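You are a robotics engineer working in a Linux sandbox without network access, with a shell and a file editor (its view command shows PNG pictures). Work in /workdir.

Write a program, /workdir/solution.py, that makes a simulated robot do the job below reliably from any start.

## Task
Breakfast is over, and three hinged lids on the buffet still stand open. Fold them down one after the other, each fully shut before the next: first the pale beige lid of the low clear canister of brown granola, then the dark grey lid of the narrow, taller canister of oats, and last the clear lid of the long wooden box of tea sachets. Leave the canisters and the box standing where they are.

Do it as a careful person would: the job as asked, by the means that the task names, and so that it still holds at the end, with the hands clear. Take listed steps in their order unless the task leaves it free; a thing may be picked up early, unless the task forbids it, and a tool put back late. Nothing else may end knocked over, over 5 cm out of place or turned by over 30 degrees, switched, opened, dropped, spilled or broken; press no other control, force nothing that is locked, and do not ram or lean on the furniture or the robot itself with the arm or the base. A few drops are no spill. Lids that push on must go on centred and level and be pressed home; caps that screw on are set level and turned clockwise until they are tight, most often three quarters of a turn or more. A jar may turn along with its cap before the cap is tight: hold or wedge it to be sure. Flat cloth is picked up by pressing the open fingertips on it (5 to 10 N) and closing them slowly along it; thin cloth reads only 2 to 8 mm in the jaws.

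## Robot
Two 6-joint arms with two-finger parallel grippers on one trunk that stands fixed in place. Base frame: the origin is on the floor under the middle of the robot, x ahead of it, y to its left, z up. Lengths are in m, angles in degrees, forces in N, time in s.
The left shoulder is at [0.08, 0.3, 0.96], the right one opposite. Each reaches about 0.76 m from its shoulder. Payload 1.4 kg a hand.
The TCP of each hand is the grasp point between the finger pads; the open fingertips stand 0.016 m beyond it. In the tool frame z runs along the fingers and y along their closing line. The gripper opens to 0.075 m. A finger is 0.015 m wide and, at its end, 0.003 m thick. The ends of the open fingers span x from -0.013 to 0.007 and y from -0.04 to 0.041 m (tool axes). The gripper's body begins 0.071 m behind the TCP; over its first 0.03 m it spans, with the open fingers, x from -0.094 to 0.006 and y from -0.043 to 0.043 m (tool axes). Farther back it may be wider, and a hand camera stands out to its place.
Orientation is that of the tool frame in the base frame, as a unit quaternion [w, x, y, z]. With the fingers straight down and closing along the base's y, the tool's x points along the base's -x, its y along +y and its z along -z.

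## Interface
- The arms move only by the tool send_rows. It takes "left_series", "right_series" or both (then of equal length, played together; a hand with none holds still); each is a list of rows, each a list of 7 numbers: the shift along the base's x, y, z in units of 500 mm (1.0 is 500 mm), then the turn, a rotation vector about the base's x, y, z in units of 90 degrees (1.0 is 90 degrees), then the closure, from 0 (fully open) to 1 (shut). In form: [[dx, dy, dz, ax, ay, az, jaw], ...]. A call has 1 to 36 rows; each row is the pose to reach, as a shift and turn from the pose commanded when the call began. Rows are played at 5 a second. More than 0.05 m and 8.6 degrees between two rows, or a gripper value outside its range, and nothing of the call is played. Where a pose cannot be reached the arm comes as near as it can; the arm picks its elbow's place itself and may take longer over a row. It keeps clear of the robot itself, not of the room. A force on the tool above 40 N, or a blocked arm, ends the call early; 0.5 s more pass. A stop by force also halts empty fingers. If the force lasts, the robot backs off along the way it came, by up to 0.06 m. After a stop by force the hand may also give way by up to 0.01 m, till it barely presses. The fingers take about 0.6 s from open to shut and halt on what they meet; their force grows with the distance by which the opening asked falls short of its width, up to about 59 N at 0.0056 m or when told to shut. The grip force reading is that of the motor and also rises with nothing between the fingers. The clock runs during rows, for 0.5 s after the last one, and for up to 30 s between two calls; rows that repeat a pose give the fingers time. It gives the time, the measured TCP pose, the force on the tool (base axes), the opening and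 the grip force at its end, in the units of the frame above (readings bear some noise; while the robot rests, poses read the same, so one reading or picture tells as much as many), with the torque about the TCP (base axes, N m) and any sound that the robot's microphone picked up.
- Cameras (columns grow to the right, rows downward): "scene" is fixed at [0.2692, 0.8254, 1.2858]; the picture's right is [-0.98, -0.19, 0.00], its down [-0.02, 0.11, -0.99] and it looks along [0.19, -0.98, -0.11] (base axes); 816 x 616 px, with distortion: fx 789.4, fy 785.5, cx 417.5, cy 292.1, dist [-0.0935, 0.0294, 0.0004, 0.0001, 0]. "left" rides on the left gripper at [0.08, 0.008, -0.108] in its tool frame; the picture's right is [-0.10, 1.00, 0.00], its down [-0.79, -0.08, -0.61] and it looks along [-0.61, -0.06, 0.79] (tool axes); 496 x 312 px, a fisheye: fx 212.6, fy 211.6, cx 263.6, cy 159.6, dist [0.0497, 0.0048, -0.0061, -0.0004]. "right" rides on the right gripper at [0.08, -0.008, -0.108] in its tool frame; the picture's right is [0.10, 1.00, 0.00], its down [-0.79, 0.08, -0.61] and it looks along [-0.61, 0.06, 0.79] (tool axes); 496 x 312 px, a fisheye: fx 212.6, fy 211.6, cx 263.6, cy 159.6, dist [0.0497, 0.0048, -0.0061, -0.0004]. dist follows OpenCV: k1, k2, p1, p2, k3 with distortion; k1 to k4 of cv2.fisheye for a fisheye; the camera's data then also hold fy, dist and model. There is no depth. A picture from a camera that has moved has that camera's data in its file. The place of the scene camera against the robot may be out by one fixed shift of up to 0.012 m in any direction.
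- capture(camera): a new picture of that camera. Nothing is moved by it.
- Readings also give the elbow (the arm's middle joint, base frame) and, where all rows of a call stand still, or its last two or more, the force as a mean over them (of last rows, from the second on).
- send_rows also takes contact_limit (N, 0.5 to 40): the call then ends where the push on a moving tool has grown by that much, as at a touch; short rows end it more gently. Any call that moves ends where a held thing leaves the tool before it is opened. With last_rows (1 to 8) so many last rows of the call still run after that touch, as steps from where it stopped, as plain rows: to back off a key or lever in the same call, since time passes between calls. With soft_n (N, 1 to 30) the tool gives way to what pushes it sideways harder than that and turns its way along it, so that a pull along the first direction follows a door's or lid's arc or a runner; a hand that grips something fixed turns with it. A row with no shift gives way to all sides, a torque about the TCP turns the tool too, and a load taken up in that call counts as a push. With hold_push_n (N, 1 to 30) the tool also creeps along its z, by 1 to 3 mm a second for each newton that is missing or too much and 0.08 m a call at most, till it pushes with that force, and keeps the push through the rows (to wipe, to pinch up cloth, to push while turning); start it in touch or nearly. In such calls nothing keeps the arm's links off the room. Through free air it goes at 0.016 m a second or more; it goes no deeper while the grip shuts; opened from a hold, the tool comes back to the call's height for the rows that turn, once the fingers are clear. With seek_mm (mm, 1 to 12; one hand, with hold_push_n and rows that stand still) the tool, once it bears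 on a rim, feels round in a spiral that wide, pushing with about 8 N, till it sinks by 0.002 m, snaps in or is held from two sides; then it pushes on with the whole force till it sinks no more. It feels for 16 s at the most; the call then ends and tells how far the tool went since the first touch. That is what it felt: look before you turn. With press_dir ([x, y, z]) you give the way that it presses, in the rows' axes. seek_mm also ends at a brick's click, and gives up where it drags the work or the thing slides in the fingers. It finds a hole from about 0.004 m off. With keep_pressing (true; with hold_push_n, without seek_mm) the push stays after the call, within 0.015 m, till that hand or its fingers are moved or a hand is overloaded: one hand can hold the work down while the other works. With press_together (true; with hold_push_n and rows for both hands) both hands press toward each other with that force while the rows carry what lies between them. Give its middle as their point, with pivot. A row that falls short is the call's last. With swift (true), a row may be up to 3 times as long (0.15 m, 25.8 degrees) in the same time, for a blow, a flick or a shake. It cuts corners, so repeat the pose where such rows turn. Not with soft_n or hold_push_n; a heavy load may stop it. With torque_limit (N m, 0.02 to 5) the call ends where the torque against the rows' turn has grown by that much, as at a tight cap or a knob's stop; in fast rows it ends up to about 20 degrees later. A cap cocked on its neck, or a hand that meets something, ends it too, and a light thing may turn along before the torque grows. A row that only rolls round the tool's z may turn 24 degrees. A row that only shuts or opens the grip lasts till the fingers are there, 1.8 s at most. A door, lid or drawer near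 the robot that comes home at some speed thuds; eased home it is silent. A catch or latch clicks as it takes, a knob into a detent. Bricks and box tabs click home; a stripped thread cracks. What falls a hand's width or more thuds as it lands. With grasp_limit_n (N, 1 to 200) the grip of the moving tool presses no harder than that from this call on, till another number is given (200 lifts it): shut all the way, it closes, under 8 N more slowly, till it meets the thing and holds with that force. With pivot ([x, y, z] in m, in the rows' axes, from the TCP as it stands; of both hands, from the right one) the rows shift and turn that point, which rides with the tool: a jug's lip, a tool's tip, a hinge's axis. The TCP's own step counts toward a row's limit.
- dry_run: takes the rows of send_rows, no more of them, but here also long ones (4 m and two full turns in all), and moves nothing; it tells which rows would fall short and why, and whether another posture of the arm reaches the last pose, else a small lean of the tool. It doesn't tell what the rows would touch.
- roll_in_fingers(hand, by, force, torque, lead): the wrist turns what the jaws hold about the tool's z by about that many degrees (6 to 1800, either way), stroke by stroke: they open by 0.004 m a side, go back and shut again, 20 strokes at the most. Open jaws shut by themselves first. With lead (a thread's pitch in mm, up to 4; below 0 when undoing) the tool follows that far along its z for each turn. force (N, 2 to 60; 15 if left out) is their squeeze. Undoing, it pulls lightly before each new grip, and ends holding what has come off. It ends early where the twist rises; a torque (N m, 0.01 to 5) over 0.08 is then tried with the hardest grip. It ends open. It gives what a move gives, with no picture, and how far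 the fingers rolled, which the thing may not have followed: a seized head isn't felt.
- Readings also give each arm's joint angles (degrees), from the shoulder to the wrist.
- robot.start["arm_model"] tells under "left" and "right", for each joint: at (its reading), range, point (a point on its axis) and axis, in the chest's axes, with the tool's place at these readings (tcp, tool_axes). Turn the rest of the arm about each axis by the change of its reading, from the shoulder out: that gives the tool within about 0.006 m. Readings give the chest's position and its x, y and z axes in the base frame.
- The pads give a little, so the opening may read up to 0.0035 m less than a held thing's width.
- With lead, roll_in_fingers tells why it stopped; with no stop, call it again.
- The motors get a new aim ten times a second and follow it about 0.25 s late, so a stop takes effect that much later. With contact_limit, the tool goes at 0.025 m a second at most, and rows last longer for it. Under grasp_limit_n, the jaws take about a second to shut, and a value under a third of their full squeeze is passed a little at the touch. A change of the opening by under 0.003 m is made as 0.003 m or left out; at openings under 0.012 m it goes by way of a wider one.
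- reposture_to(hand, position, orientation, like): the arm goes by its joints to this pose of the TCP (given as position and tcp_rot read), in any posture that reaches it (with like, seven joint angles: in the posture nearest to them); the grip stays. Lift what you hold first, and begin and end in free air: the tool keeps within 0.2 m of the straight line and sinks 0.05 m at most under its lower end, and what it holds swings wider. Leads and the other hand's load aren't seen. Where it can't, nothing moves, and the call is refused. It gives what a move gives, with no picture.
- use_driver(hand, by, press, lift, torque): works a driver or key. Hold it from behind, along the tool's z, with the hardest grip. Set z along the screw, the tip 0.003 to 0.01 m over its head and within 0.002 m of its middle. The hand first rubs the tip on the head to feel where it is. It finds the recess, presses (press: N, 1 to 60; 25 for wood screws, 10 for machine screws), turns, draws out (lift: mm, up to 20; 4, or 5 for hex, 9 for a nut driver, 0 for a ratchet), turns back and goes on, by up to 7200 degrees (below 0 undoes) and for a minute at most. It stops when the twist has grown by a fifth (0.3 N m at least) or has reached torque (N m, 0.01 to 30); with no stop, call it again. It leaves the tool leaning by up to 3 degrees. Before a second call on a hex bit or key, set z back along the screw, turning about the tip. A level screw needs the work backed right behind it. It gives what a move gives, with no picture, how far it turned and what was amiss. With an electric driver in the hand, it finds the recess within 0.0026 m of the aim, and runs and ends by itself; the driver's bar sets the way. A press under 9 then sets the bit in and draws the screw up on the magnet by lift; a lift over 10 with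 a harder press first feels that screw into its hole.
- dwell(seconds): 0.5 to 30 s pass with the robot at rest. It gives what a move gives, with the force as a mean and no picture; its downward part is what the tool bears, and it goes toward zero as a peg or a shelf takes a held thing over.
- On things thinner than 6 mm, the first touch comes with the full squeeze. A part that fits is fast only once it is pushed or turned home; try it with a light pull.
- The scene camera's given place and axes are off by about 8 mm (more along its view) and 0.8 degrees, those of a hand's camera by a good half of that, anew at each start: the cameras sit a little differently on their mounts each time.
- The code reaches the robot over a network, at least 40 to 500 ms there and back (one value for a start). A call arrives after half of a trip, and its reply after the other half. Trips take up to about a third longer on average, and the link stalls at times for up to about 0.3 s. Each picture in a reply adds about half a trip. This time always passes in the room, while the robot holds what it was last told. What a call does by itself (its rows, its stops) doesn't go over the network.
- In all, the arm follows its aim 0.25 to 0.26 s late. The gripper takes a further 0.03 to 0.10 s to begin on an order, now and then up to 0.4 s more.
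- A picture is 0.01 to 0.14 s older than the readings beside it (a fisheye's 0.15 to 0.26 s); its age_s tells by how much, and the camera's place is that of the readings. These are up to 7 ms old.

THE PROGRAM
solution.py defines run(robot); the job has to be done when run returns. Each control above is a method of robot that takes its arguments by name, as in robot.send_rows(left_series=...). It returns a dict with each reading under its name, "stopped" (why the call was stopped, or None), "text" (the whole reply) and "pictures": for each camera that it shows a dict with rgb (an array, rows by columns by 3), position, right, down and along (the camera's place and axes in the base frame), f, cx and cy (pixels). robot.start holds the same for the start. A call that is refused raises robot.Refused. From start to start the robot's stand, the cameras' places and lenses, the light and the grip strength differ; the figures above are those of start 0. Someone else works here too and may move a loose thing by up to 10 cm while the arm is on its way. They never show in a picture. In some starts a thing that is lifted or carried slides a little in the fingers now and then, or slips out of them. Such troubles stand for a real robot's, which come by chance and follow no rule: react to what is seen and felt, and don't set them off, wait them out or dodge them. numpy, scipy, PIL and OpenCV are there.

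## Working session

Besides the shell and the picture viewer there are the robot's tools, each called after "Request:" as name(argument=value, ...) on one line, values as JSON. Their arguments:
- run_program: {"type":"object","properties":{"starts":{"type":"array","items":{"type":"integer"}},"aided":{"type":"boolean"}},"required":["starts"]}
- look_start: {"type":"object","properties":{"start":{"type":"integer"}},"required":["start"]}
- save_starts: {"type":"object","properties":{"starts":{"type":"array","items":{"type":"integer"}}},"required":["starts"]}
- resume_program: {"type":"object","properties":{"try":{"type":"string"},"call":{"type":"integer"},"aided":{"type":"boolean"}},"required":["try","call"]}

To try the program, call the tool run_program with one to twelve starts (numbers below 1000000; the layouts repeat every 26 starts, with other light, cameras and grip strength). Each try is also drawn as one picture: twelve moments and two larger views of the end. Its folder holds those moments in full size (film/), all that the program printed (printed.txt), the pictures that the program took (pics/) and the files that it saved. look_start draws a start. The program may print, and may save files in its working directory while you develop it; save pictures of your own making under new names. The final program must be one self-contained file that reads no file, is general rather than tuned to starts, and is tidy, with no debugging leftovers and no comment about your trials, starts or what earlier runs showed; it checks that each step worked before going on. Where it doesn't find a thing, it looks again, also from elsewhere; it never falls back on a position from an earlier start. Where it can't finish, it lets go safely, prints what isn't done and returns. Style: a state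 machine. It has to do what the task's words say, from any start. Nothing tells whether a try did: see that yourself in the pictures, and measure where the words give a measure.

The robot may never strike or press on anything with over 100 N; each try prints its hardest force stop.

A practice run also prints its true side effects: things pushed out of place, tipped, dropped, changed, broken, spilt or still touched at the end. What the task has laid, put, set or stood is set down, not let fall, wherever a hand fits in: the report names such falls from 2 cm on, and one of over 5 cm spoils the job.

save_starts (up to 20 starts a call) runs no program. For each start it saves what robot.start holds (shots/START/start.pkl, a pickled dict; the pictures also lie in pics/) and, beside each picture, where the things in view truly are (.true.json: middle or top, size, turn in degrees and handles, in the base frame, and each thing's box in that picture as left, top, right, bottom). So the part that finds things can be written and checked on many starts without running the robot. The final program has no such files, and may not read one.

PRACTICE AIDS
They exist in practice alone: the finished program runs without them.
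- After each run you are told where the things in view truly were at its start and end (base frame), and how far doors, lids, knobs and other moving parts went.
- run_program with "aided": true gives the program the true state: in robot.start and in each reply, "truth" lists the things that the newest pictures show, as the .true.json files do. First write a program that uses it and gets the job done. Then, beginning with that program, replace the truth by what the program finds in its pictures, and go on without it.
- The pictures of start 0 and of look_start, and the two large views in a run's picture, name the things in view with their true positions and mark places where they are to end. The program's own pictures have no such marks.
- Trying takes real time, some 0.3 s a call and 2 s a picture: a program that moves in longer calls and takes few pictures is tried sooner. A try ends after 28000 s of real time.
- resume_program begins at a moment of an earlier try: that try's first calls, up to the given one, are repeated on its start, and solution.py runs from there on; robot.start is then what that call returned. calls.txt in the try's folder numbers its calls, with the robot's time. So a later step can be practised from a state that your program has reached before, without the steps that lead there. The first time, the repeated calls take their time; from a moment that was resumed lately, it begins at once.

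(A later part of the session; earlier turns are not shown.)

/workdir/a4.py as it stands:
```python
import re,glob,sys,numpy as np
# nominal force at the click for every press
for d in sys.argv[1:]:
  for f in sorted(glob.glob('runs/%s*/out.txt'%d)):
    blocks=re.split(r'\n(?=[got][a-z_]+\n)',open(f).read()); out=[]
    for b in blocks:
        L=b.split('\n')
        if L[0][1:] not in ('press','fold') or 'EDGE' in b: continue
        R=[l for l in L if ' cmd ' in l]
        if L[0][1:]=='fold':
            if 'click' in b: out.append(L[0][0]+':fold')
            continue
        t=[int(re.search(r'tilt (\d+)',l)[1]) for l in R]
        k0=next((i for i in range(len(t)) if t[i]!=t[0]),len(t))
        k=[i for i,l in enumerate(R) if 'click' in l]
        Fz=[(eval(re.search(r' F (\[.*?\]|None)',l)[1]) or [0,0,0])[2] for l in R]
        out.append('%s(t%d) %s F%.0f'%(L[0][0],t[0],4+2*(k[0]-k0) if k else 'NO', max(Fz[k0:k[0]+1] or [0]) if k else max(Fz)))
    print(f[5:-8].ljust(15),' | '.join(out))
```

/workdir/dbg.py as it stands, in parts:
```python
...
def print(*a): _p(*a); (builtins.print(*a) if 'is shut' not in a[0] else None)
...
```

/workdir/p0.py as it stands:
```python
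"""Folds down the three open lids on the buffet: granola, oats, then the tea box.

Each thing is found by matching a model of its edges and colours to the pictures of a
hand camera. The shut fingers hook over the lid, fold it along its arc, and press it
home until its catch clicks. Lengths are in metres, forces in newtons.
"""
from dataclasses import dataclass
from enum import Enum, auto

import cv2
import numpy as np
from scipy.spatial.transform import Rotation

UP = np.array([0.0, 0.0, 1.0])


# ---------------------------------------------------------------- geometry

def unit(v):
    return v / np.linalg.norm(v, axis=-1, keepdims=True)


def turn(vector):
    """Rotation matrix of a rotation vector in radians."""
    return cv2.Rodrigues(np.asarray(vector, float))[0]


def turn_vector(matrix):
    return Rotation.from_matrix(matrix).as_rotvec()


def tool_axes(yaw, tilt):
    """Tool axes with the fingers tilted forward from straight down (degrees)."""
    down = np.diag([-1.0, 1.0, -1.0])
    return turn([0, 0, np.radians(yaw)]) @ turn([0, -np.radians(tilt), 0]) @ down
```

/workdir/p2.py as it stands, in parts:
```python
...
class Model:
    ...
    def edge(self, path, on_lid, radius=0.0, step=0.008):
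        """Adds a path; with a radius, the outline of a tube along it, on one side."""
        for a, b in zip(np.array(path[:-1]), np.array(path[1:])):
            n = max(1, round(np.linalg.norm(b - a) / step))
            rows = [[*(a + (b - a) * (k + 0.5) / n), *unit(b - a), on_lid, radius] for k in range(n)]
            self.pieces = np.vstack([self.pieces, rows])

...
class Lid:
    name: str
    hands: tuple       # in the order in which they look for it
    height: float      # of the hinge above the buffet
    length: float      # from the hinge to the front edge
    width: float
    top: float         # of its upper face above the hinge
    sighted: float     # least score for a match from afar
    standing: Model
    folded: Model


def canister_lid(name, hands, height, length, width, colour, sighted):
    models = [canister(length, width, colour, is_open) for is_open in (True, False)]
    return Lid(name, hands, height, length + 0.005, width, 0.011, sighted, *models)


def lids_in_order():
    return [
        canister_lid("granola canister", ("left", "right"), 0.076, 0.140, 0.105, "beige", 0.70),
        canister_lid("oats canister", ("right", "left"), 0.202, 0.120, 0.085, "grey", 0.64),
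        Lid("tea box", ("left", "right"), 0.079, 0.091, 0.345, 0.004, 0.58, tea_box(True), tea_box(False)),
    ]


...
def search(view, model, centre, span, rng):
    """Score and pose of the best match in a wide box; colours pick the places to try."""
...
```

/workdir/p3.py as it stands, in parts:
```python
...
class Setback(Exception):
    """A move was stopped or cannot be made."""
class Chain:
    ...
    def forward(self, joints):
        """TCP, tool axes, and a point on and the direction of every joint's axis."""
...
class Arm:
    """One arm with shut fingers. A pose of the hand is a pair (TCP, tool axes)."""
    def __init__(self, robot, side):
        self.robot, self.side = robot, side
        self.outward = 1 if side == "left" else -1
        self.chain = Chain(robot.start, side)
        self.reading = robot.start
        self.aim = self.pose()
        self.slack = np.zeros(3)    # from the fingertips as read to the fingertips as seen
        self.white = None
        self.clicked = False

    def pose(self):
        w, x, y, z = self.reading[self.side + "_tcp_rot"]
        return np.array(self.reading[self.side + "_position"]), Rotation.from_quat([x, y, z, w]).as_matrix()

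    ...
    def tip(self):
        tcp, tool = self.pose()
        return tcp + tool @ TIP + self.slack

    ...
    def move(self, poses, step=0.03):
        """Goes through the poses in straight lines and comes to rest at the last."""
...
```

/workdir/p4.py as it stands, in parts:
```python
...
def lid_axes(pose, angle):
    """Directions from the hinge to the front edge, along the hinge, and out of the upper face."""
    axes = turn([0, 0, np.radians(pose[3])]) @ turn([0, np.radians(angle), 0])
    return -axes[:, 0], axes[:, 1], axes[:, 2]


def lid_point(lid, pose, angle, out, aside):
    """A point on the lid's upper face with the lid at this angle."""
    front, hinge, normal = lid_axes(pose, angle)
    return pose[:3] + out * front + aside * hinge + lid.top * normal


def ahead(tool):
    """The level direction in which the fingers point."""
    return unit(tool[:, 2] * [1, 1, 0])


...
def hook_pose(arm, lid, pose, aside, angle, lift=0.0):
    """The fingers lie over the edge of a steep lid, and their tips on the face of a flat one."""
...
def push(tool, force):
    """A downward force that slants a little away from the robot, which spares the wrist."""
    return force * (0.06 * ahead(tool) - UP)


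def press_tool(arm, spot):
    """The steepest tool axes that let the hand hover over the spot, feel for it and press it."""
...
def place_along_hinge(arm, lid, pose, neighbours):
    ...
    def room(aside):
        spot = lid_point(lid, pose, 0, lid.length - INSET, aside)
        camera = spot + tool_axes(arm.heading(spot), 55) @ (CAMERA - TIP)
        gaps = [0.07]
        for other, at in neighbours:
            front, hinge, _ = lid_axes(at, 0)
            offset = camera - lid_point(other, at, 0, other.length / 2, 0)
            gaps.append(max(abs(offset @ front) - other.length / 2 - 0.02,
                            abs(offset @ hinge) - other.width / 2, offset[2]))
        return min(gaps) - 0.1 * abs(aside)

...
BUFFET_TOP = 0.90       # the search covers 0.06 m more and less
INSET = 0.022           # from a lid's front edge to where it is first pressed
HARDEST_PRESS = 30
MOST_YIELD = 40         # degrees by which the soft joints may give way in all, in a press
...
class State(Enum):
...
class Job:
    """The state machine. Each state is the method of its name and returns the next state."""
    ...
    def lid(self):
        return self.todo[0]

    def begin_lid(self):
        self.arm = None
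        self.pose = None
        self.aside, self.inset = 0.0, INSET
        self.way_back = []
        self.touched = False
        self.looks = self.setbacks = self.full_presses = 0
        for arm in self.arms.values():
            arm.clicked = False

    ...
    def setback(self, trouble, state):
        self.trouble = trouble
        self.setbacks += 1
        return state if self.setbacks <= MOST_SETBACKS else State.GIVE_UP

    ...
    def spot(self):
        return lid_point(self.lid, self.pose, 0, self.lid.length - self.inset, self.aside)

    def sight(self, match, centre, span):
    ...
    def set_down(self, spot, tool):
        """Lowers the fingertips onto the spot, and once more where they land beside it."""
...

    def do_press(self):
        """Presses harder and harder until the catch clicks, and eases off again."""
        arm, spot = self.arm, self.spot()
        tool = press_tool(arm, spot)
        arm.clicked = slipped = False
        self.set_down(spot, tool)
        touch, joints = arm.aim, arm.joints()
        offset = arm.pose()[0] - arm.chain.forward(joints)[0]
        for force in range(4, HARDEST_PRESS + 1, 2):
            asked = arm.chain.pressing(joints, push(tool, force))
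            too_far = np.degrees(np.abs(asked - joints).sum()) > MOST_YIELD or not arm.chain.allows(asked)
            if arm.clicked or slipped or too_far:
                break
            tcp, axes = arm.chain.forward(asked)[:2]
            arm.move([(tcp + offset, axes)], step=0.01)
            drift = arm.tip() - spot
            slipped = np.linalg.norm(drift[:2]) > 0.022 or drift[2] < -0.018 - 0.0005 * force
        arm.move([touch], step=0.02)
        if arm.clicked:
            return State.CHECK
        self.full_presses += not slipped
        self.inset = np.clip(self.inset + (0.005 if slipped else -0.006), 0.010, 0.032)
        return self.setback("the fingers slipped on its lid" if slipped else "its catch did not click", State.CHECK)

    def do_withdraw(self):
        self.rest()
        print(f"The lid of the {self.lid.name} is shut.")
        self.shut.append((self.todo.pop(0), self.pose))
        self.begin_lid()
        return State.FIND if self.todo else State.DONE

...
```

```bash
cd /workdir && cat > a5.py <<'EOF'
import re,glob,sys,numpy as np
# creep along the heading during each ramp: (forward mm, sink mm)
for d in sys.argv[1:]:
  for f in sorted(glob.glob('runs/%s*/out.txt'%d)):
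    blocks=re.split(r'\n(?=[got][a-z_]+\n)',open(f).read())
    for b in blocks:
        L=b.split('\n')
        if L[0][1:]!='press' or 'EDGE' in b: continue
        R=[l for l in L if ' cmd ' in l]
        t=[int(re.search(r'tilt (\d+)',l)[1]) for l in R]
        k0=next((i for i in range(len(t)) if t[i]!=t[0]),len(t))
        T=np.array([re.search(r'tip \[(.*?)\]',l)[1].split() for l in R],float)
        if len(R)-k0<8: continue
        h=T[k0-1,:2]-[0.08,0.3 if R[0].split()[0]=='l' else -0.3]; h/=np.linalg.norm(h)
        D=T[k0:]-T[k0-1]
        print(f[5:-8].ljust(12),L[0][0],t[0],' '.join('%.0f/%.0f'%(d[:2]@h*1e3,d[2]*1e3) for d in D))
EOF
python3 a5.py 010 011 012 013
```

```text
010_start1   t 62 -2/-3 -2/-4 -2/-5 -3/-6 -2/-8 -3/-9 -3/-10 -3/-14 -4/-15 4/4
010_start21  t 52 0/-2 -3/-3 -3/-4 -3/-6 -6/-8 -7/-9 -7/-10 -9/-13 -12/-15 -13/-18 -8/-2
011_start1   g 26 0/0 -1/-2 -1/-5 -1/-6 -1/-6 -1/-7 -3/-7 -3/-8 -4/-8 -4/-8 -5/-10 -5/-11 -5/-14 -6/-16 -1/-4
011_start1   o 54 -1/-2 -2/-4 -2/-5 -6/-9 -6/-11 -5/-11 -6/-12 -7/-15 -9/-16 -8/-19 -10/-22 -12/-23 0/-2
011_start21  g 22 -1/0 -1/-1 -1/-2 -1/-2 -2/-5 -3/-7 -3/-8 -3/-8 -3/-9 -3/-9 -4/-11 -4/-12 -5/-13 -4/-14 -1/-5
011_start21  o 48 -1/-1 0/-2 -1/-3 -4/-7 -4/-8 -4/-9 -3/-9 -4/-10 -4/-13 -5/-13 -4/-18 -7/-19 -7/-19 3/-2
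012_start1   g 26 -1/0 -1/-1 -1/-5 -1/-5 -1/-6 -1/-6 -1/-6 -1/-7 -1/-7 -1/-7 -1/-8 -2/-9 -2/-14 -2/-14 -1/-4
012_start1   o 54 -0/-2 -0/-4 0/-4 1/-9 3/-10 3/-11 4/-12 5/-13 5/-15 4/-17 6/-21 5/-23 -1/-5
012_start1   t 58 -0/-2 0/-4 -0/-4 1/-6 2/-8 2/-8 3/-9 5/-10 4/-14 4/-16 5/-17 0/-3
012_start2   g 20 -0/-1 -0/-4 -0/-4 -0/-4 0/-5 0/-5 -0/-5 -0/-5 -0/-6 0/-6 0/-6 0/-7 0/-10 -0/-11 0/-4
012_start2   o 52 -1/-2 -1/-3 0/-7 0/-9 3/-9 2/-11 4/-12 5/-12 5/-14 7/-16 7/-20 5/-22 1/-5
012_start2   t 46 3/-1 4/-2 5/-3 4/-3 5/-4 6/-6 8/-7 8/-8 9/-9 10/-12 13/-12 14/-13 13/-17 -4/0
012_start2   t 44 3/-2 1/-2 2/-3 5/-4 4/-5 4/-6 6/-7 9/-8 10/-9 12/-12 12/-13 13/-13 12/-19 12/-21 -7/-3
012_start21  g 22 0/-2 0/-2 0/-3 0/-4 0/-5 0/-9 0/-9 0/-9 0/-10 0/-10 0/-11 -0/-11 -0/-12 -0/-15 0/-5
012_start21  o 50 0/-1 3/-2 3/-3 5/-4 5/-8 7/-9 8/-10 7/-10 7/-13 10/-14 12/-17 12/-20 12/-20 -1/-4
012_start21  t 48 0/-2 0/-3 0/-4 0/-5 2/-7 2/-8 3/-9 3/-10 2/-12 3/-14 2/-17 2/-18 2/-24 -1/-4
013_start1   t 56 1/-2 -1/-2 -1/-4 -2/-5 -2/-7 -2/-8 -2/-11 -6/0
013_start2   t 44 -1/-1 1/-2 0/-3 -1/-4 -0/-5 -1/-6 -0/-7 -1/-10 -4/-3
013_start21  t 48 0/-1 0/-2 0/-4 -1/-5 -1/-6 -2/-8 -2/-9 -2/-13 0/-3
013_start6   t 44 0/-2 0/-2 1/-3 -1/-4 -1/-6 -0/-7 -0/-7 -0/-8 -0/-10 -1/-12 -1/-14 0/-3
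```

```bash
cd /workdir && python3 - <<'EOF'
s=open('p2.py').read()
s=s.replace('''    sighted: float     # least score for a match from afar
''','''    inset: float       # from the front edge to where it is first pressed
    sighted: float     # least score for a match from afar
''')
s=s.replace("width, 0.011, sighted, *models)","width, 0.011, 0.022, sighted, *models)")
s=s.replace("0.345, 0.004, 0.58, tea_box","0.345, 0.004, 0.012, 0.58, tea_box")
open('p2.py','w').write(s)

s=open('p4.py').read()
s=s.replace("force * (0.06 * ahead(tool) - UP)","force * (0.04 * ahead(tool) - UP)")
s=s.replace("A downward force that slants a little away from the robot, which spares the wrist.","A downward force; its slight slant keeps the fingertips from creeping off the edge.")
s=s.replace("lid.length - INSET, aside)","lid.length - lid.inset, aside)")
s=s.replace("INSET = 0.022           # from a lid's front edge to where it is first pressed\n","")
s=s.replace("        self.aside, self.inset = 0.0, INSET\n","        self.aside = self.outward = 0.0\n".replace("self.outward","self.nudge"))
s=s.replace('''        return lid_point(self.lid, self.pose, 0, self.lid.length - self.inset, self.aside)
''','''        """Where the lid is pressed."""
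        return lid_point(self.lid, self.pose, 0, self.lid.length - self.lid.inset + self.nudge, self.aside)
''')
a=s.index('    def do_press(self):'); b=s.index('    def do_withdraw(self):')
s=s[:a]+'''    def bears_on_lid(self, force):
        """Whether the fingertips are still on the lid; a load makes them read low and short."""
        drift = self.arm.tip() - self.spot()
        to_edge = self.lid.inset - self.nudge - drift @ lid_axes(self.pose, 0)[0] - 0.45 * drift[2]
        return to_edge > 0 and np.linalg.norm(drift[:2]) < 0.022 and drift[2] > -0.018 - 0.0005 * force

    def do_press(self):
        """Presses harder and harder until the catch clicks, and eases off again."""
        arm, tool = self.arm, press_tool(self.arm, self.spot())
        arm.clicked = slipped = False
        self.set_down(self.spot(), tool)
        touch, joints = arm.aim, arm.joints()
        give = arm.chain.pressing(joints, push(tool, 1)) - joints
        offset = arm.pose()[0] - arm.chain.forward(joints)[0]

        def pressing(newtons):
            tcp, axes = arm.chain.forward(joints + give * newtons)[:2]
            return tcp + offset, axes

        for force in np.arange(4, min(HARDEST_PRESS + 1, MOST_YIELD / np.degrees(np.abs(give).sum())), 2):
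            arm.move([pressing(force)], step=0.01)
            slipped = not self.bears_on_lid(force)
            if arm.clicked or slipped:
                break
        else:
            if self.full_presses:    # a stiff catch gets a brief, firmer push on top
                arm.move([pressing(force + more) for more in (3, 6, 9, 6, 3, 0)], step=0.05)
        arm.move([touch], step=0.02)
        if arm.clicked:
            return State.CHECK
        self.full_presses += not slipped
        self.nudge = np.clip(self.nudge + (-0.005 if slipped else 0.004), -0.012, self.lid.inset - 0.005)
        return self.setback("the fingers slipped on its lid" if slipped else "its catch did not click", State.CHECK)

'''+s[b:]
open('p4.py','w').write(s)
EOF
cat > over.py <<'EOF'
# overload: the first two presses of each lid are deaf to the click
_press = Job.do_press
_listen = Arm.listen
def _op(self):
    if self.full_presses >= 2:
        self.arm.clicked = getattr(self, 'heard', False); self.heard = False
        return State.CHECK if self.arm.clicked else _press(self)
    def deaf(a, r):
        if 'heard: click' in r['text']: self.heard = True
    Arm.listen = deaf
    try: return _press(self)
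    finally: Arm.listen = _listen
Job.do_press = _op
EOF
cat p0.py p1.py p2.py p3.py p4.py dbg.py over.py > solution.py; python3 -c "import solution"; rm -f out.txt
```

```text
(no output)
```

Request:
run_program(starts=[6,1,5,15], aided=true)

```text
start 6: the program ran to its end; ended at 266 s after 146 calls; force stops 0; side effects: none; picture: runs/016_start6/film.png
truly, at the start (base frame, m): granola canister lid middle [0.545, 0.18, 1.051], turned to 95.0 degrees (shut 0.0, open 150.0); oats canister lid middle [0.575, 0.04, 1.165], turned to 70.0 degrees (shut 0.0, open 150.0); tea box lid middle [0.692, 0.175, 1.022], turned to 65.0 degrees (shut 0.0, open 100.0); granola canister middle [0.46, 0.18, 0.938], turned -90.0 degrees; cheese slice middle [0.397, -0.493, 0.915], turned -38.0 degrees; cheese slice middle [0.399, -0.491, 0.924], turned 40.0 degrees; cheese slice middle [0.41, -0.496, 0.912], turned -64.0 degrees; cheese slice middle [0.411, -0.5, 0.921], turned 14.0 degrees; cheese slice middle [0.399, -0.511, 0.927], turned 66.0 degrees; cheese slice middle [0.401, -0.513, 0.918], turned -12.0 degrees; cheese slice middle [0.403, -0.513, 0.909], turned -90.0 degrees; cheese platter middle [0.458, -0.496, 0.908], turned -90.0 degrees; serving board middle [0.553, -0.259, 0.92], turned -90.0 degrees; pineapple slice middle [0.509, 0.456, 0.913], turned -93.0 degrees; pineapple slice middle [0.514, 0.446, 0.932], turned 95.0 degrees; cream cheese tub middle [0.518, -0.436, 0.943], turned -75.0 degrees
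truly, at the end (base frame, m): granola canister lid middle [0.458, 0.18, 0.981], turned to -0.0 degrees (shut 0.0, open 150.0); oats canister lid middle [0.528, 0.04, 1.107], turned to -0.0 degrees (shut 0.0, open 150.0); tea box lid middle [0.664, 0.175, 0.98], turned to -0.0 degrees (shut 0.0, open 100.0); napkin wad middle [0.434, -0.094, 0.983], turned -90.0 degrees; napkin wad middle [0.434, -0.077, 0.98], turned -90.0 degrees; napkin wad middle [0.434, -0.059, 0.977], turned -90.0 degrees; granola canister middle [0.46, 0.18, 0.938], turned -90.0 degrees; napkin wad middle [0.434, -0.042, 0.974], turned -90.0 degrees; napkin holder middle [0.434, -0.068, 0.97], turned -90.0 degrees; oats canister middle [0.53, 0.04, 1.001], turned -90.0 degrees; cream cheese tub lid middle [0.518, -0.436, 0.981], turned -75.0 degrees; serving board middle [0.553, -0.259, 0.92], turned -90.0 degrees; cheese slice middle [0.399, -0.491, 0.924], turned 40.0 degrees; pineapple slice middle [0.514, 0.446, 0.932], turned 95.0 degrees; cheese slice middle [0.397, -0.493, 0.915], turned -38.0 degrees; cheese slice middle [0.399, -0.511, 0.927], turned 66.0 degrees
truly, parts that move: granola canister lid turns from 0 (shut) to 150 (open) degrees: 95 at the start, -0 to 95 on the way, -0 at the end; oats canister lid turns from 0 (shut) to 150 (open) degrees: 70 at the start, -0 to 70 on the way, -0 at the end; tea box lid turns from 0 (shut) to 100 (open) degrees: 65 at the start, -0 to 65 on the way, -0 at the end
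RA 
FI 135 IN 125 AP 73 73 FO CH 36 76 PR CH 38 83 PR CH 36 85 CH 36 85 WI 
FI 87 IN 96 AP 67 67 FO CH 36 91 PR CH 31 88 PR CH 31 86 CH 31 85 WI 
FI 70 IN 92 AP 71 71 FO CH 86 103 PR CH 80 103 PR CH 83 102 CH 81 101 WI

start 1: the program ran to its end; ended at 274 s after 141 calls; force stops 0; side effects: none; picture: runs/016_start1/film.png
truly, at the start (base frame, m): granola canister lid middle [0.595, 0.08, 1.051], turned to 95.0 degrees (shut 0.0, open 150.0); oats canister lid middle [0.625, -0.06, 1.165], turned to 70.0 degrees (shut 0.0, open 150.0); tea box lid middle [0.742, 0.075, 1.022], turned to 65.0 degrees (shut 0.0, open 100.0); napkin wad middle [0.484, -0.194, 0.983], turned -90.0 degrees; napkin holder middle [0.484, -0.168, 0.97], turned -90.0 degrees; napkin wad middle [0.484, -0.177, 0.98], turned -90.0 degrees; napkin wad middle [0.484, -0.159, 0.977], turned -90.0 degrees; napkin wad middle [0.484, -0.142, 0.974], turned -90.0 degrees; pineapple slice middle [0.559, 0.356, 0.913], turned -93.0 degrees; pineapple slice middle [0.564, 0.346, 0.932], turned 95.0 degrees; pineapple slice middle [0.553, 0.446, 0.951], turned -89.0 degrees; pineapple slice middle [0.555, 0.457, 0.913], turned -88.0 degrees; granola canister middle [0.51, 0.08, 0.938], turned -90.0 degrees; serving board middle [0.603, -0.359, 0.92], turned -90.0 degrees; pineapple slice middle [0.56, 0.458, 0.932], turned -85.0 degrees; pineapple slice middle [0.613, 0.345, 0.913], turned -92.0 degrees
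truly, at the end (base frame, m): granola canister lid middle [0.508, 0.08, 0.981], turned to -0.0 degrees (shut 0.0, open 150.0); oats canister lid middle [0.578, -0.06, 1.107], turned to -0.0 degrees (shut 0.0, open 150.0); tea box lid middle [0.714, 0.075, 0.98], turned to -0.0 degrees (shut 0.0, open 100.0); napkin wad middle [0.484, -0.194, 0.983], turned -90.0 degrees; napkin wad middle [0.484, -0.177, 0.98], turned -90.0 degrees; napkin wad middle [0.484, -0.159, 0.977], turned -90.0 degrees; napkin wad middle [0.484, -0.142, 0.974], turned -90.0 degrees; napkin holder middle [0.484, -0.168, 0.97], turned -90.0 degrees; granola canister middle [0.51, 0.08, 0.938], turned -90.0 degrees; oats canister middle [0.58, -0.06, 1.001], turned -90.0 degrees; pineapple slice middle [0.564, 0.346, 0.932], turned 95.0 degrees; sugar sachet middle [0.629, -0.149, 0.972], turned -89.0 degrees; sugar sachet middle [0.629, -0.149, 0.967], turned -90.0 degrees; pineapple slice middle [0.559, 0.356, 0.913], turned -93.0 degrees; sugar sachet middle [0.629, -0.149, 0.962], turned -89.0 degrees; pineapple slice middle [0.553, 0.446, 0.951], turned -89.0 degrees
truly, parts that move: granola canister lid turns from 0 (shut) to 150 (open) degrees: 95 at the start, -0 to 95 on the way, -0 at the end; oats canister lid turns from 0 (shut) to 150 (open) degrees: 70 at the start, -0 to 70 on the way, -0 at the end; tea box lid turns from 0 (shut) to 100 (open) degrees: 65 at the start, -0 to 65 on the way, -0 at the end
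RA 
FI 137 IN 126 AP 85 85 FO CH 32 76 PR CH 32 82 PR CH 33 82 CH 33 82 WI 
FI 91 IN 85 AP 74 74 FO CH 28 83 PR CH 26 79 PR CH 28 80 CH 26 81 WI 
FI 65 IN 93 AP 69 69 FO CH 79 87 PR CH 79 93 PR CH 77 90 CH 76 91 WI

start 5: the program ran to its end; ended at 400 s after 187 calls; force stops 0; side effects: none; picture: runs/016_start5/film.png
truly, at the start (base frame, m): granola canister lid middle [0.545, 0.13, 1.051], turned to 95.0 degrees (shut 0.0, open 150.0); oats canister lid middle [0.575, -0.01, 1.165], turned to 70.0 degrees (shut 0.0, open 150.0); tea box lid middle [0.692, 0.125, 1.022], turned to 65.0 degrees (shut 0.0, open 100.0); napkin wad middle [0.434, -0.144, 0.983], turned -90.0 degrees; napkin holder middle [0.434, -0.118, 0.97], turned -90.0 degrees; granola canister middle [0.46, 0.13, 0.938], turned -90.0 degrees; napkin wad middle [0.434, -0.127, 0.98], turned -90.0 degrees; pineapple slice middle [0.509, 0.406, 0.913], turned -93.0 degrees; pineapple slice middle [0.514, 0.396, 0.932], turned 95.0 degrees; napkin wad middle [0.434, -0.109, 0.977], turned -90.0 degrees; serving board middle [0.553, -0.309, 0.92], turned -90.0 degrees; napkin wad middle [0.434, -0.092, 0.974], turned -90.0 degrees; cheese slice middle [0.399, -0.541, 0.924], turned 40.0 degrees; cheese slice middle [0.397, -0.543, 0.915], turned -38.0 degrees; cheese slice middle [0.41, -0.546, 0.912], turned -64.0 degrees; cheese slice middle [0.411, -0.55, 0.921], turned 14.0 degrees
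truly, at the end (base frame, m): granola canister lid middle [0.458, 0.13, 0.981], turned to -0.0 degrees (shut 0.0, open 150.0); oats canister lid middle [0.528, -0.01, 1.107], turned to -0.0 degrees (shut 0.0, open 150.0); tea box lid middle [0.664, 0.125, 0.98], turned to -0.0 degrees (shut 0.0, open 100.0); napkin wad middle [0.434, -0.144, 0.983], turned -90.0 degrees; napkin wad middle [0.434, -0.127, 0.98], turned -90.0 degrees; napkin wad middle [0.434, -0.109, 0.977], turned -90.0 degrees; napkin wad middle [0.434, -0.092, 0.974], turned -90.0 degrees; napkin holder middle [0.434, -0.118, 0.97], turned -90.0 degrees; granola canister middle [0.46, 0.13, 0.938], turned -90.0 degrees; serving board middle [0.553, -0.309, 0.92], turned -90.0 degrees; oats canister middle [0.53, -0.01, 1.001], turned -90.0 degrees; sugar sachet middle [0.579, -0.099, 0.972], turned -89.0 degrees; sugar sachet middle [0.579, -0.099, 0.967], turned -90.0 degrees; pineapple slice middle [0.514, 0.396, 0.932], turned 95.0 degrees; sugar sachet middle [0.579, -0.099, 0.962], turned -89.0 degrees; sugar sachet middle [0.579, -0.099, 0.957], turned -89.0 degrees
truly, parts that move: granola canister lid turns from 0 (shut) to 150 (open) degrees: 95 at the start, -0 to 95 on the way, -0 at the end; oats canister lid turns from 0 (shut) to 150 (open) degrees: 70 at the start, -0 to 70 on the way, -0 at the end; tea box lid turns from 0 (shut) to 100 (open) degrees: 65 at the start, -0 to 65 on the way, -0 at the end
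RA 
FI 139 IN 127 AP 76 76 FO CH 30 66 PR CH 35 79 PR CH 34 81 CH 35 80 WI 
FI 93 IN 81 AP 63 63 FO CH 42 77 PR CH 28 81 PR CH 26 83 PR CH 29 83 PR CH 28 82 PR CH 28 80 CH 27 80 WI 
FI 68 IN 95 AP 69 68 FO CH 86 98 PR CH 83 99 PR CH 81 96 CH 83 98 WI

start 15: the program ran to its end; ended at 278 s after 141 calls; force stops 0; side effects: none; picture: runs/016_start15/film.png
truly, at the start (base frame, m): granola canister lid middle [0.595, 0.08, 1.051], turned to 95.0 degrees (shut 0.0, open 150.0); oats canister lid middle [0.625, -0.06, 1.165], turned to 70.0 degrees (shut 0.0, open 150.0); tea box lid middle [0.742, 0.075, 1.022], turned to 65.0 degrees (shut 0.0, open 100.0); napkin wad middle [0.484, -0.194, 0.983], turned -90.0 degrees; napkin holder middle [0.484, -0.168, 0.97], turned -90.0 degrees; napkin wad middle [0.484, -0.177, 0.98], turned -90.0 degrees; napkin wad middle [0.484, -0.159, 0.977], turned -90.0 degrees; napkin wad middle [0.484, -0.142, 0.974], turned -90.0 degrees; pineapple slice middle [0.559, 0.356, 0.913], turned -93.0 degrees; pineapple slice middle [0.564, 0.346, 0.932], turned 95.0 degrees; pineapple slice middle [0.553, 0.446, 0.951], turned -89.0 degrees; pineapple slice middle [0.555, 0.457, 0.913], turned -88.0 degrees; granola canister middle [0.51, 0.08, 0.938], turned -90.0 degrees; pineapple slice middle [0.56, 0.458, 0.932], turned -85.0 degrees; serving board middle [0.603, -0.359, 0.92], turned -90.0 degrees; pineapple slice middle [0.613, 0.345, 0.913], turned -92.0 degrees
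truly, at the end (base frame, m): granola canister lid middle [0.508, 0.08, 0.981], turned to -0.0 degrees (shut 0.0, open 150.0); oats canister lid middle [0.578, -0.06, 1.107], turned to -0.0 degrees (shut 0.0, open 150.0); tea box lid middle [0.714, 0.075, 0.98], turned to -0.0 degrees (shut 0.0, open 100.0); napkin wad middle [0.484, -0.194, 0.983], turned -90.0 degrees; napkin wad middle [0.484, -0.177, 0.98], turned -90.0 degrees; napkin wad middle [0.484, -0.159, 0.977], turned -90.0 degrees; napkin wad middle [0.484, -0.142, 0.974], turned -90.0 degrees; napkin holder middle [0.484, -0.168, 0.97], turned -90.0 degrees; granola canister middle [0.51, 0.08, 0.938], turned -90.0 degrees; oats canister middle [0.58, -0.06, 1.001], turned -90.0 degrees; pineapple slice middle [0.564, 0.346, 0.932], turned 95.0 degrees; pineapple slice middle [0.559, 0.356, 0.913], turned -93.0 degrees; pineapple slice middle [0.553, 0.446, 0.951], turned -89.0 degrees; pineapple slice middle [0.611, 0.343, 0.951], turned -90.0 degrees; sugar sachet middle [0.629, -0.149, 0.972], turned -89.0 degrees; sugar sachet middle [0.629, -0.149, 0.967], turned -90.0 degrees
truly, parts that move: granola canister lid turns from 0 (shut) to 150 (open) degrees: 95 at the start, -0 to 95 on the way, -0 at the end; oats canister lid turns from 0 (shut) to 150 (open) degrees: 70 at the start, -0 to 70 on the way, -0 at the end; tea box lid turns from 0 (shut) to 100 (open) degrees: 65 at the start, -0 to 65 on the way, -0 at the end
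RA 
FI 143 IN 128 AP 89 88 FO CH 31 73 PR CH 31 86 PR CH 32 85 CH 31 83 WI 
FI 92 IN 82 AP 60 60 FO CH 27 80 PR CH 27 81 PR CH 28 81 CH 29 81 WI 
FI 70 IN 97 AP 72 72 FO CH 85 98 PR CH 84 100 PR CH 85 99 CH 86 100 WI
```

```bash
cd /workdir && python3 a4.py 016; python3 a5.py 016
```

```text
016_start1      g(t26) 8 F7 | g(t26) NO F26 | o(t54) 10 F8 | o(t54) NO F20 | t(t54) 16 F15 | t(t54) NO F20
016_start15     g(t26) 12 F10 | g(t26) NO F25 | o(t52) 8 F6 | o(t52) NO F21 | t(t54) 22 F20 | t(t54) NO F21
016_start5      g(t20) 10 F7 | g(t20) NO F25 | o(t56) 6 F4 | o(t56) NO F18 | o(t56) NO F20 | o(t56) NO F16 | o(t58) NO F20 | t(t42) 10 F8 | t(t42) NO F23
016_start6      g(t18) 8 F6 | g(t18) NO F26 | o(t54) 8 F8 | o(t54) NO F22 | t(t44) 20 F16 | t(t42) NO F23
016_start1   g 26 -1/-1 -1/-2 -1/-5 -1/-6 -2/-6 -2/-7 -1/-7 -3/-8 -3/-8 -4/-9 -4/-10 -5/-11 -5/-15 -5/-16 -1/-5
016_start1   g 26 -1/-1 -1/-1 -1/-1 -1/-2 -1/-2 -1/-3 -1/-3 -2/-3 -3/-4 -3/-5 -4/-6 -4/-8 -4/-11 -5/-11 -4/-11 0/0
016_start1   o 54 -0/-2 -1/-4 -0/-5 -3/-9 -3/-11 -4/-11 -4/-12 -5/-15 -5/-16 -6/-20 -6/-5
016_start1   o 54 -2/-1 -2/-2 -1/-3 -1/-4 -1/-5 -1/-6 -2/-7 -4/-10 -4/-11 -4/-14 -6/-17 -6/-18 -3/0
016_start1   t 54 -1/-1 -1/-3 -1/-3 -2/-5 -1/-7 -1/-7 -1/-10 -3/-12 -4/-14 -5/-15 -7/-1
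016_start1   t 54 -0/-2 1/-3 -1/-4 -1/-5 -1/-7 -2/-7 -1/-8 -2/-11 -3/-12 -3/-13 -1/-13 -2/3
016_start15  g 26 0/-1 -0/-1 -0/-3 -1/-5 -1/-7 -1/-8 -3/-8 -3/-9 -3/-9 -3/-10 -5/-12 -5/-13 -5/-13 -5/-17 -0/-5
016_start15  g 26 -0/-1 -0/-2 0/-2 -0/-2 0/-3 -0/-3 -0/-4 -1/-4 -2/-5 -2/-6 -4/-8 -4/-8 -4/-12 -4/-13 -4/-13 0/-1
016_start15  o 52 0/-2 -2/-5 -3/-8 -2/-9 -3/-10 -2/-11 -3/-11 -4/-12 -4/-15 -5/-17 -8/-22 -4/-5
016_start15  o 52 -1/-1 -3/-2 -3/-3 -1/-4 -2/-6 -3/-6 -2/-7 -2/-8 -3/-11 -4/-15 -4/-17 -5/-17 -6/-2
016_start15  t 54 -2/-2 -3/-3 -1/-4 -2/-5 -4/-7 -2/-8 -3/-10 -4/-13 -6/-14 -7/-17 -6/-1
016_start15  t 54 0/-2 -2/-3 -3/-4 -4/-5 -3/-7 -3/-8 -4/-9 -6/-11 -6/-14 -7/-14 -7/-15 -2/1
016_start5   g 20 1/0 0/-1 -0/-3 -1/-6 -1/-6 -1/-6 -1/-7 -1/-7 -1/-7 -1/-8 -2/-8 -3/-9 -4/-11 -4/-13 0/-4
016_start5   g 20 0/-1 0/-1 0/-1 0/-2 -0/-2 0/-3 0/-3 -1/-3 -1/-3 -1/-4 -2/-4 -3/-7 -3/-9 -4/-10 -4/-10 1/0
016_start5   o 56 -4/-4 -5/-8 -2/-8 -4/-10 -5/-11 -6/-13 -6/-13 -6/-16 -8/-18 -9/-22 -9/-24 -4/0
016_start5   o 56 -5/-6 -5/-6 -5/-7 -6/-8 -6/-10 -7/-11 -7/-12 -7/-15 -9/-16 -10/-21 -2/0
016_start5   o 56 -4/-6 -3/-7 -2/-8 -5/-9 -5/-11 -5/-11 -7/-12 -7/-15 -8/-16 -10/-20 -12/-23 -2/-3
016_start5   o 56 -3/-6 -2/-6 -5/-7 -5/-8 -5/-10 -5/-11 -5/-12 -7/-15 -8/-16 -10/-20 -3/3
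016_start5   o 58 -5/-6 -4/-7 -6/-8 -5/-9 -5/-10 -7/-11 -7/-12 -7/-16 -7/-16 -9/-20 -11/-22 -4/3
016_start5   t 42 -1/-1 -1/-2 -1/-4 -1/-6 -3/-8 -3/-9 -3/-9 -4/-10 -4/-12 -5/-14 -5/-14 -6/-18 -6/-21 -1/-3
016_start5   t 42 -1/-1 -1/-2 -1/-3 -2/-4 -3/-5 -4/-6 -4/-7 -4/-8 -5/-10 -5/-11 -6/-12 -6/-16 -6/-18 -6/-18 -1/0
016_start6   g 18 0/-1 0/-2 -0/-4 -1/-6 -1/-6 -1/-6 -1/-7 -1/-7 -1/-7 -1/-8 -1/-8 -2/-9 -3/-11 -3/-12 -1/-5
016_start6   g 18 -1/-1 0/-1 -1/-2 -1/-2 -1/-2 -1/-3 -1/-3 -1/-3 -1/-4 -1/-4 -1/-4 -2/-6 -2/-8 -3/-10 -2/-10 0/-1
016_start6   o 54 -2/-2 -3/-4 -3/-7 -3/-8 -1/-9 -2/-10 -1/-11 -2/-13 -2/-14 -3/-16 -4/-5
016_start6   o 54 2/-2 1/-2 0/-3 -1/-4 -1/-5 -1/-6 1/-7 0/-9 0/-11 0/-13 -1/-17 -1/-17 -4/-1
016_start6   t 44 -2/-2 -2/-3 -1/-4 -1/-5 -1/-6 -1/-7 -2/-8 -2/-9 -4/-13 -5/-15 -5/-15 -5/-20 -3/-4
016_start6   t 42 0/-1 -0/-1 -0/-2 -1/-3 -2/-4 -2/-5 -2/-6 -3/-7 -3/-8 -4/-10 -4/-11 -4/-16 -5/-17 -5/-18 1/0
```

```bash
cd /workdir && python3 - <<'EOF'
s=open('p4.py').read()
s=s.replace("drift[2] > -0.018 - 0.0005 * force","drift[2] > -0.016 - 0.001 * force")
s=s.replace('''                arm.move([pressing(force + more) for more in (3, 6, 9, 6, 3, 0)], step=0.05)
''','''                rise = 3 if self.full_presses == 1 else 5
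                arm.move([pressing(force + rise * k) for k in (1, 2, 3, 2, 1, 0)], step=0.05)
''')
open('p4.py','w').write(s)
EOF
cat > fault1.py <<'EOF'
# faults: first fold of each lid misses; second stops at 30 degrees; then a stop during the press
_fold = Job.do_fold; _press = Job.do_press; _N = {}
def _ff(self):
    k = _N[self.lid.name] = _N.get(self.lid.name, 0) + 1
    if k > 2: return _fold(self)
    self.touched = True; arm = self.arm; angle = max(self.pose[4], 45)
    if k == 1: _SUM.append('(miss)'); return State.CHECK
    _SUM.append('(half)')
    arm.move([hook_pose(arm, self.lid, self.pose, self.aside, angle + 8, 0.04)])
    arm.move([hook_pose(arm, self.lid, self.pose, self.aside, a) for a in np.linspace(angle + 13, 30, 10)], step=0.01)
    raise Setback('injected')
def _fp(self):
    st = _press(self)
    if not _N.get(self.lid.name + 'p'):
        _N[self.lid.name + 'p'] = 1; raise Setback('injected')
    return st
Job.do_fold = _ff; Job.do_press = _fp
EOF
cat p0.py p1.py p2.py p3.py p4.py dbg.py fault1.py > solution.py
```

```text
(no output)
```

Request:
run_program(starts=[12,11,7], aided=true)

```text
start 12: the program ran to its end; ended at 103 s after 49 calls; force stops 0; side effects: none; picture: runs/017_start12/film.png
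truly, at the start (base frame, m): granola canister lid middle [0.545, 0.18, 1.051], turned to 95.0 degrees (shut 0.0, open 150.0); oats canister lid middle [0.575, 0.04, 1.165], turned to 70.0 degrees (shut 0.0, open 150.0); tea box lid middle [0.692, 0.175, 1.022], turned to 65.0 degrees (shut 0.0, open 100.0); granola canister middle [0.46, 0.18, 0.938], turned -90.0 degrees; cheese slice middle [0.397, -0.493, 0.915], turned -38.0 degrees; cheese slice middle [0.399, -0.491, 0.924], turned 40.0 degrees; cheese slice middle [0.41, -0.496, 0.912], turned -64.0 degrees; cheese slice middle [0.411, -0.5, 0.921], turned 14.0 degrees; cheese slice middle [0.399, -0.511, 0.927], turned 66.0 degrees; cheese slice middle [0.401, -0.513, 0.918], turned -12.0 degrees; cheese slice middle [0.403, -0.513, 0.909], turned -90.0 degrees; cheese platter middle [0.458, -0.496, 0.908], turned -90.0 degrees; serving board middle [0.553, -0.259, 0.92], turned -90.0 degrees; cream cheese tub middle [0.518, -0.436, 0.943], turned -75.0 degrees; napkin wad middle [0.434, -0.094, 0.983], turned -90.0 degrees; pineapple slice middle [0.514, 0.446, 0.932], turned 95.0 degrees
truly, at the end (base frame, m): granola canister lid middle [0.467, 0.18, 1.013], turned to 25.2 degrees (shut 0.0, open 150.0); oats canister lid middle [0.575, 0.04, 1.165], turned to 70.0 degrees (shut 0.0, open 150.0); tea box lid middle [0.692, 0.175, 1.022], turned to 65.0 degrees (shut 0.0, open 100.0); napkin wad middle [0.434, -0.094, 0.983], turned -90.0 degrees; napkin wad middle [0.434, -0.077, 0.98], turned -90.0 degrees; napkin wad middle [0.434, -0.059, 0.977], turned -90.0 degrees; napkin wad middle [0.434, -0.042, 0.974], turned -90.0 degrees; napkin holder middle [0.434, -0.068, 0.97], turned -90.0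 degrees; granola canister middle [0.46, 0.18, 0.938], turned -90.0 degrees; cream cheese tub lid middle [0.518, -0.436, 0.981], turned -75.0 degrees; oats canister middle [0.53, 0.04, 1.001], turned -90.0 degrees; serving board middle [0.553, -0.259, 0.92], turned -90.0 degrees; cheese slice middle [0.399, -0.491, 0.924], turned 40.0 degrees; cheese slice middle [0.397, -0.493, 0.915], turned -38.0 degrees; cheese slice middle [0.399, -0.511, 0.927], turned 66.0 degrees; cheese slice middle [0.411, -0.5, 0.921], turned 14.0 degrees
truly, parts that move: granola canister lid turns from 0 (shut) to 150 (open) degrees: 95 at the start, 25.2 to 95 on the way, 25.2 at the end; oats canister lid turns from 0 (shut) to 150 (open) degrees: 70 at the start, 70 to 70 on the way, 70 at the end; tea box lid turns from 0 (shut) to 100 (open) degrees: 65 at the start, 65 to 65 on the way, 65 at the end
Stopped at the granola canister: it was not where it had been seen.
Not shut: the lid of the granola canister, the lid of the oats canister, the lid of the tea box.
RA 
FI 117 IN 121 AP 76 76 (miss) CH 82 60 IN 124 75 AP 74 74 (half) RE IN 59 82 AP 41 41 IN 57 74 AP 42 42 IN 58 78 AP 40 40 IN 56 75 AP 42 42 IN 55 73 AP 41 41 IN 56 73 AP 41 41 IN 57 75 AP 42 42 GI

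start 11: the program ran to its end; ended at 386 s after 156 calls; force stops 0; side effects: none; picture: runs/017_start11/film.png
truly, at the start (base frame, m): granola canister lid middle [0.545, 0.13, 1.051], turned to 95.0 degrees (shut 0.0, open 150.0); oats canister lid middle [0.575, -0.01, 1.165], turned to 70.0 degrees (shut 0.0, open 150.0); tea box lid middle [0.692, 0.125, 1.022], turned to 65.0 degrees (shut 0.0, open 100.0); napkin wad middle [0.434, -0.144, 0.983], turned -90.0 degrees; napkin holder middle [0.434, -0.118, 0.97], turned -90.0 degrees; granola canister middle [0.46, 0.13, 0.938], turned -90.0 degrees; napkin wad middle [0.434, -0.127, 0.98], turned -90.0 degrees; pineapple slice middle [0.509, 0.406, 0.913], turned -93.0 degrees; pineapple slice middle [0.514, 0.396, 0.932], turned 95.0 degrees; napkin wad middle [0.434, -0.109, 0.977], turned -90.0 degrees; serving board middle [0.553, -0.309, 0.92], turned -90.0 degrees; napkin wad middle [0.434, -0.092, 0.974], turned -90.0 degrees; cheese slice middle [0.399, -0.541, 0.924], turned 40.0 degrees; cheese slice middle [0.397, -0.543, 0.915], turned -38.0 degrees; cheese slice middle [0.41, -0.546, 0.912], turned -64.0 degrees; cheese slice middle [0.411, -0.55, 0.921], turned 14.0 degrees
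truly, at the end (base frame, m): granola canister lid middle [0.458, 0.13, 0.981], turned to -0.0 degrees (shut 0.0, open 150.0); oats canister lid middle [0.528, -0.01, 1.107], turned to -0.0 degrees (shut 0.0, open 150.0); tea box lid middle [0.664, 0.125, 0.98], turned to -0.0 degrees (shut 0.0, open 100.0); napkin wad middle [0.434, -0.144, 0.983], turned -90.0 degrees; napkin wad middle [0.434, -0.127, 0.98], turned -90.0 degrees; napkin wad middle [0.434, -0.109, 0.977], turned -90.0 degrees; napkin wad middle [0.434, -0.092, 0.974], turned -90.0 degrees; napkin holder middle [0.434, -0.118, 0.97], turned -90.0 degrees; granola canister middle [0.46, 0.13, 0.938], turned -90.0 degrees; oats canister middle [0.53, -0.01, 1.001], turned -90.0 degrees; serving board middle [0.553, -0.309, 0.92], turned -90.0 degrees; sugar sachet middle [0.579, -0.099, 0.972], turned -89.0 degrees; sugar sachet middle [0.579, -0.099, 0.967], turned -90.0 degrees; sugar sachet middle [0.579, -0.099, 0.962], turned -89.0 degrees; sugar sachet middle [0.579, -0.099, 0.957], turned -89.0 degrees; pineapple slice middle [0.514, 0.396, 0.932], turned 95.0 degrees
truly, parts that move: granola canister lid turns from 0 (shut) to 150 (open) degrees: 95 at the start, -0 to 96.1 on the way, -0 at the end; oats canister lid turns from 0 (shut) to 150 (open) degrees: 70 at the start, -0 to 70 on the way, -0 at the end; tea box lid turns from 0 (shut) to 100 (open) degrees: 65 at the start, -0 to 65 on the way, -0 at the end
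RA 
FI 120 IN 120 AP 77 77 (miss) CH 89 63 IN 119 69 AP 74 74 (half) RE IN 63 75 AP 37 37 IN 63 74 AP 39 39 IN 59 68 
FI 48 56 
FI 45 63 
FI 55 66 
FI 50 75 IN 
FI 47 72 IN 
FI 57 82 IN 59 87 AP 52 52 FO CH 28 79 PR RE IN 43 83 CH 27 73 WI 
FI 97 IN 85 AP 80 80 (miss) CH 80 63 IN 84 60 AP 79 79 (half) RE IN 65 62 
FI 53 81 IN 
FI 51 77 IN 
FI 49 67 IN 67 68 
FI 58 66 IN 
FI 49 61 
FI 52 81 IN 52 77 FO CH 36 75 PR RE IN 43 82 CH 32 83 WI 
FI 69 IN 92 AP 67 67 (miss) CH 96 93 IN 94 88 AP 69 69 (half) RE IN 79 90 AP 68 68 FO CH 85 101 PR RE IN 79 93 CH 82 102 WI

start 7: the program ran to its end; ended at 282 s after 119 calls; force stops 0; side effects: none; picture: runs/017_start7/film.png
truly, at the start (base frame, m): granola canister lid middle [0.595, 0.08, 1.051], turned to 95.0 degrees (shut 0.0, open 150.0); oats canister lid middle [0.625, -0.06, 1.165], turned to 70.0 degrees (shut 0.0, open 150.0); tea box lid middle [0.742, 0.075, 1.022], turned to 65.0 degrees (shut 0.0, open 100.0); napkin wad middle [0.484, -0.194, 0.983], turned -90.0 degrees; napkin holder middle [0.484, -0.168, 0.97], turned -90.0 degrees; napkin wad middle [0.484, -0.177, 0.98], turned -90.0 degrees; napkin wad middle [0.484, -0.159, 0.977], turned -90.0 degrees; napkin wad middle [0.484, -0.142, 0.974], turned -90.0 degrees; pineapple slice middle [0.559, 0.356, 0.913], turned -93.0 degrees; pineapple slice middle [0.564, 0.346, 0.932], turned 95.0 degrees; pineapple slice middle [0.553, 0.446, 0.951], turned -89.0 degrees; pineapple slice middle [0.555, 0.457, 0.913], turned -88.0 degrees; granola canister middle [0.51, 0.08, 0.938], turned -90.0 degrees; pineapple slice middle [0.56, 0.458, 0.932], turned -85.0 degrees; serving board middle [0.603, -0.359, 0.92], turned -90.0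 degrees; pineapple slice middle [0.613, 0.345, 0.913], turned -92.0 degrees
truly, at the end (base frame, m): granola canister lid middle [0.508, 0.08, 0.981], turned to -0.0 degrees (shut 0.0, open 150.0); oats canister lid middle [0.577, -0.06, 1.107], turned to -0.0 degrees (shut 0.0, open 150.0); tea box lid middle [0.714, 0.075, 0.98], turned to -0.0 degrees (shut 0.0, open 100.0); napkin wad middle [0.484, -0.194, 0.983], turned -90.0 degrees; napkin wad middle [0.484, -0.177, 0.98], turned -90.0 degrees; napkin wad middle [0.484, -0.159, 0.977], turned -90.0 degrees; napkin wad middle [0.484, -0.142, 0.974], turned -90.0 degrees; napkin holder middle [0.484, -0.168, 0.97], turned -90.0 degrees; granola canister middle [0.51, 0.08, 0.938], turned -90.0 degrees; oats canister middle [0.58, -0.06, 1.001], turned -89.0 degrees; pineapple slice middle [0.564, 0.346, 0.932], turned 95.0 degrees; sugar sachet middle [0.629, -0.149, 0.972], turned -89.0 degrees; sugar sachet middle [0.629, -0.149, 0.967], turned -90.0 degrees; pineapple slice middle [0.559, 0.356, 0.913], turned -93.0 degrees; sugar sachet middle [0.629, -0.149, 0.962], turned -89.0 degrees
truly, parts that move: granola canister lid turns from 0 (shut) to 150 (open) degrees: 95 at the start, -0 to 95 on the way, -0 at the end; oats canister lid turns from 0 (shut) to 150 (open) degrees: 70 at the start, -0 to 70 on the way, -0 at the end; tea box lid turns from 0 (shut) to 100 (open) degrees: 65 at the start, -0 to 65 on the way, -0 at the end
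RA 
FI 144 IN 130 AP 88 88 (miss) CH 77 66 IN 124 69 AP 89 89 (half) RE IN 66 72 AP 47 47 FO CH 33 81 WI 
FI 90 IN 85 AP 68 68 (miss) CH 75 60 IN 80 71 AP 66 66 (half) RE IN 60 59 
FI 52 89 IN 
FI 55 85 IN 
FI 45 76 IN 63 57 
FI 61 68 IN 
FI 56 62 
FI 49 74 IN 48 80 FO CH 49 59 PR RE IN 40 77 IN 41 81 CH 33 67 WI 
FI 68 IN 97 AP 71 69 (miss) CH 92 87 IN 95 88 AP 70 70 (half) RE IN 90 93 FO CH 81 93 PR RE IN 78 95 CH 77 93 WI
```

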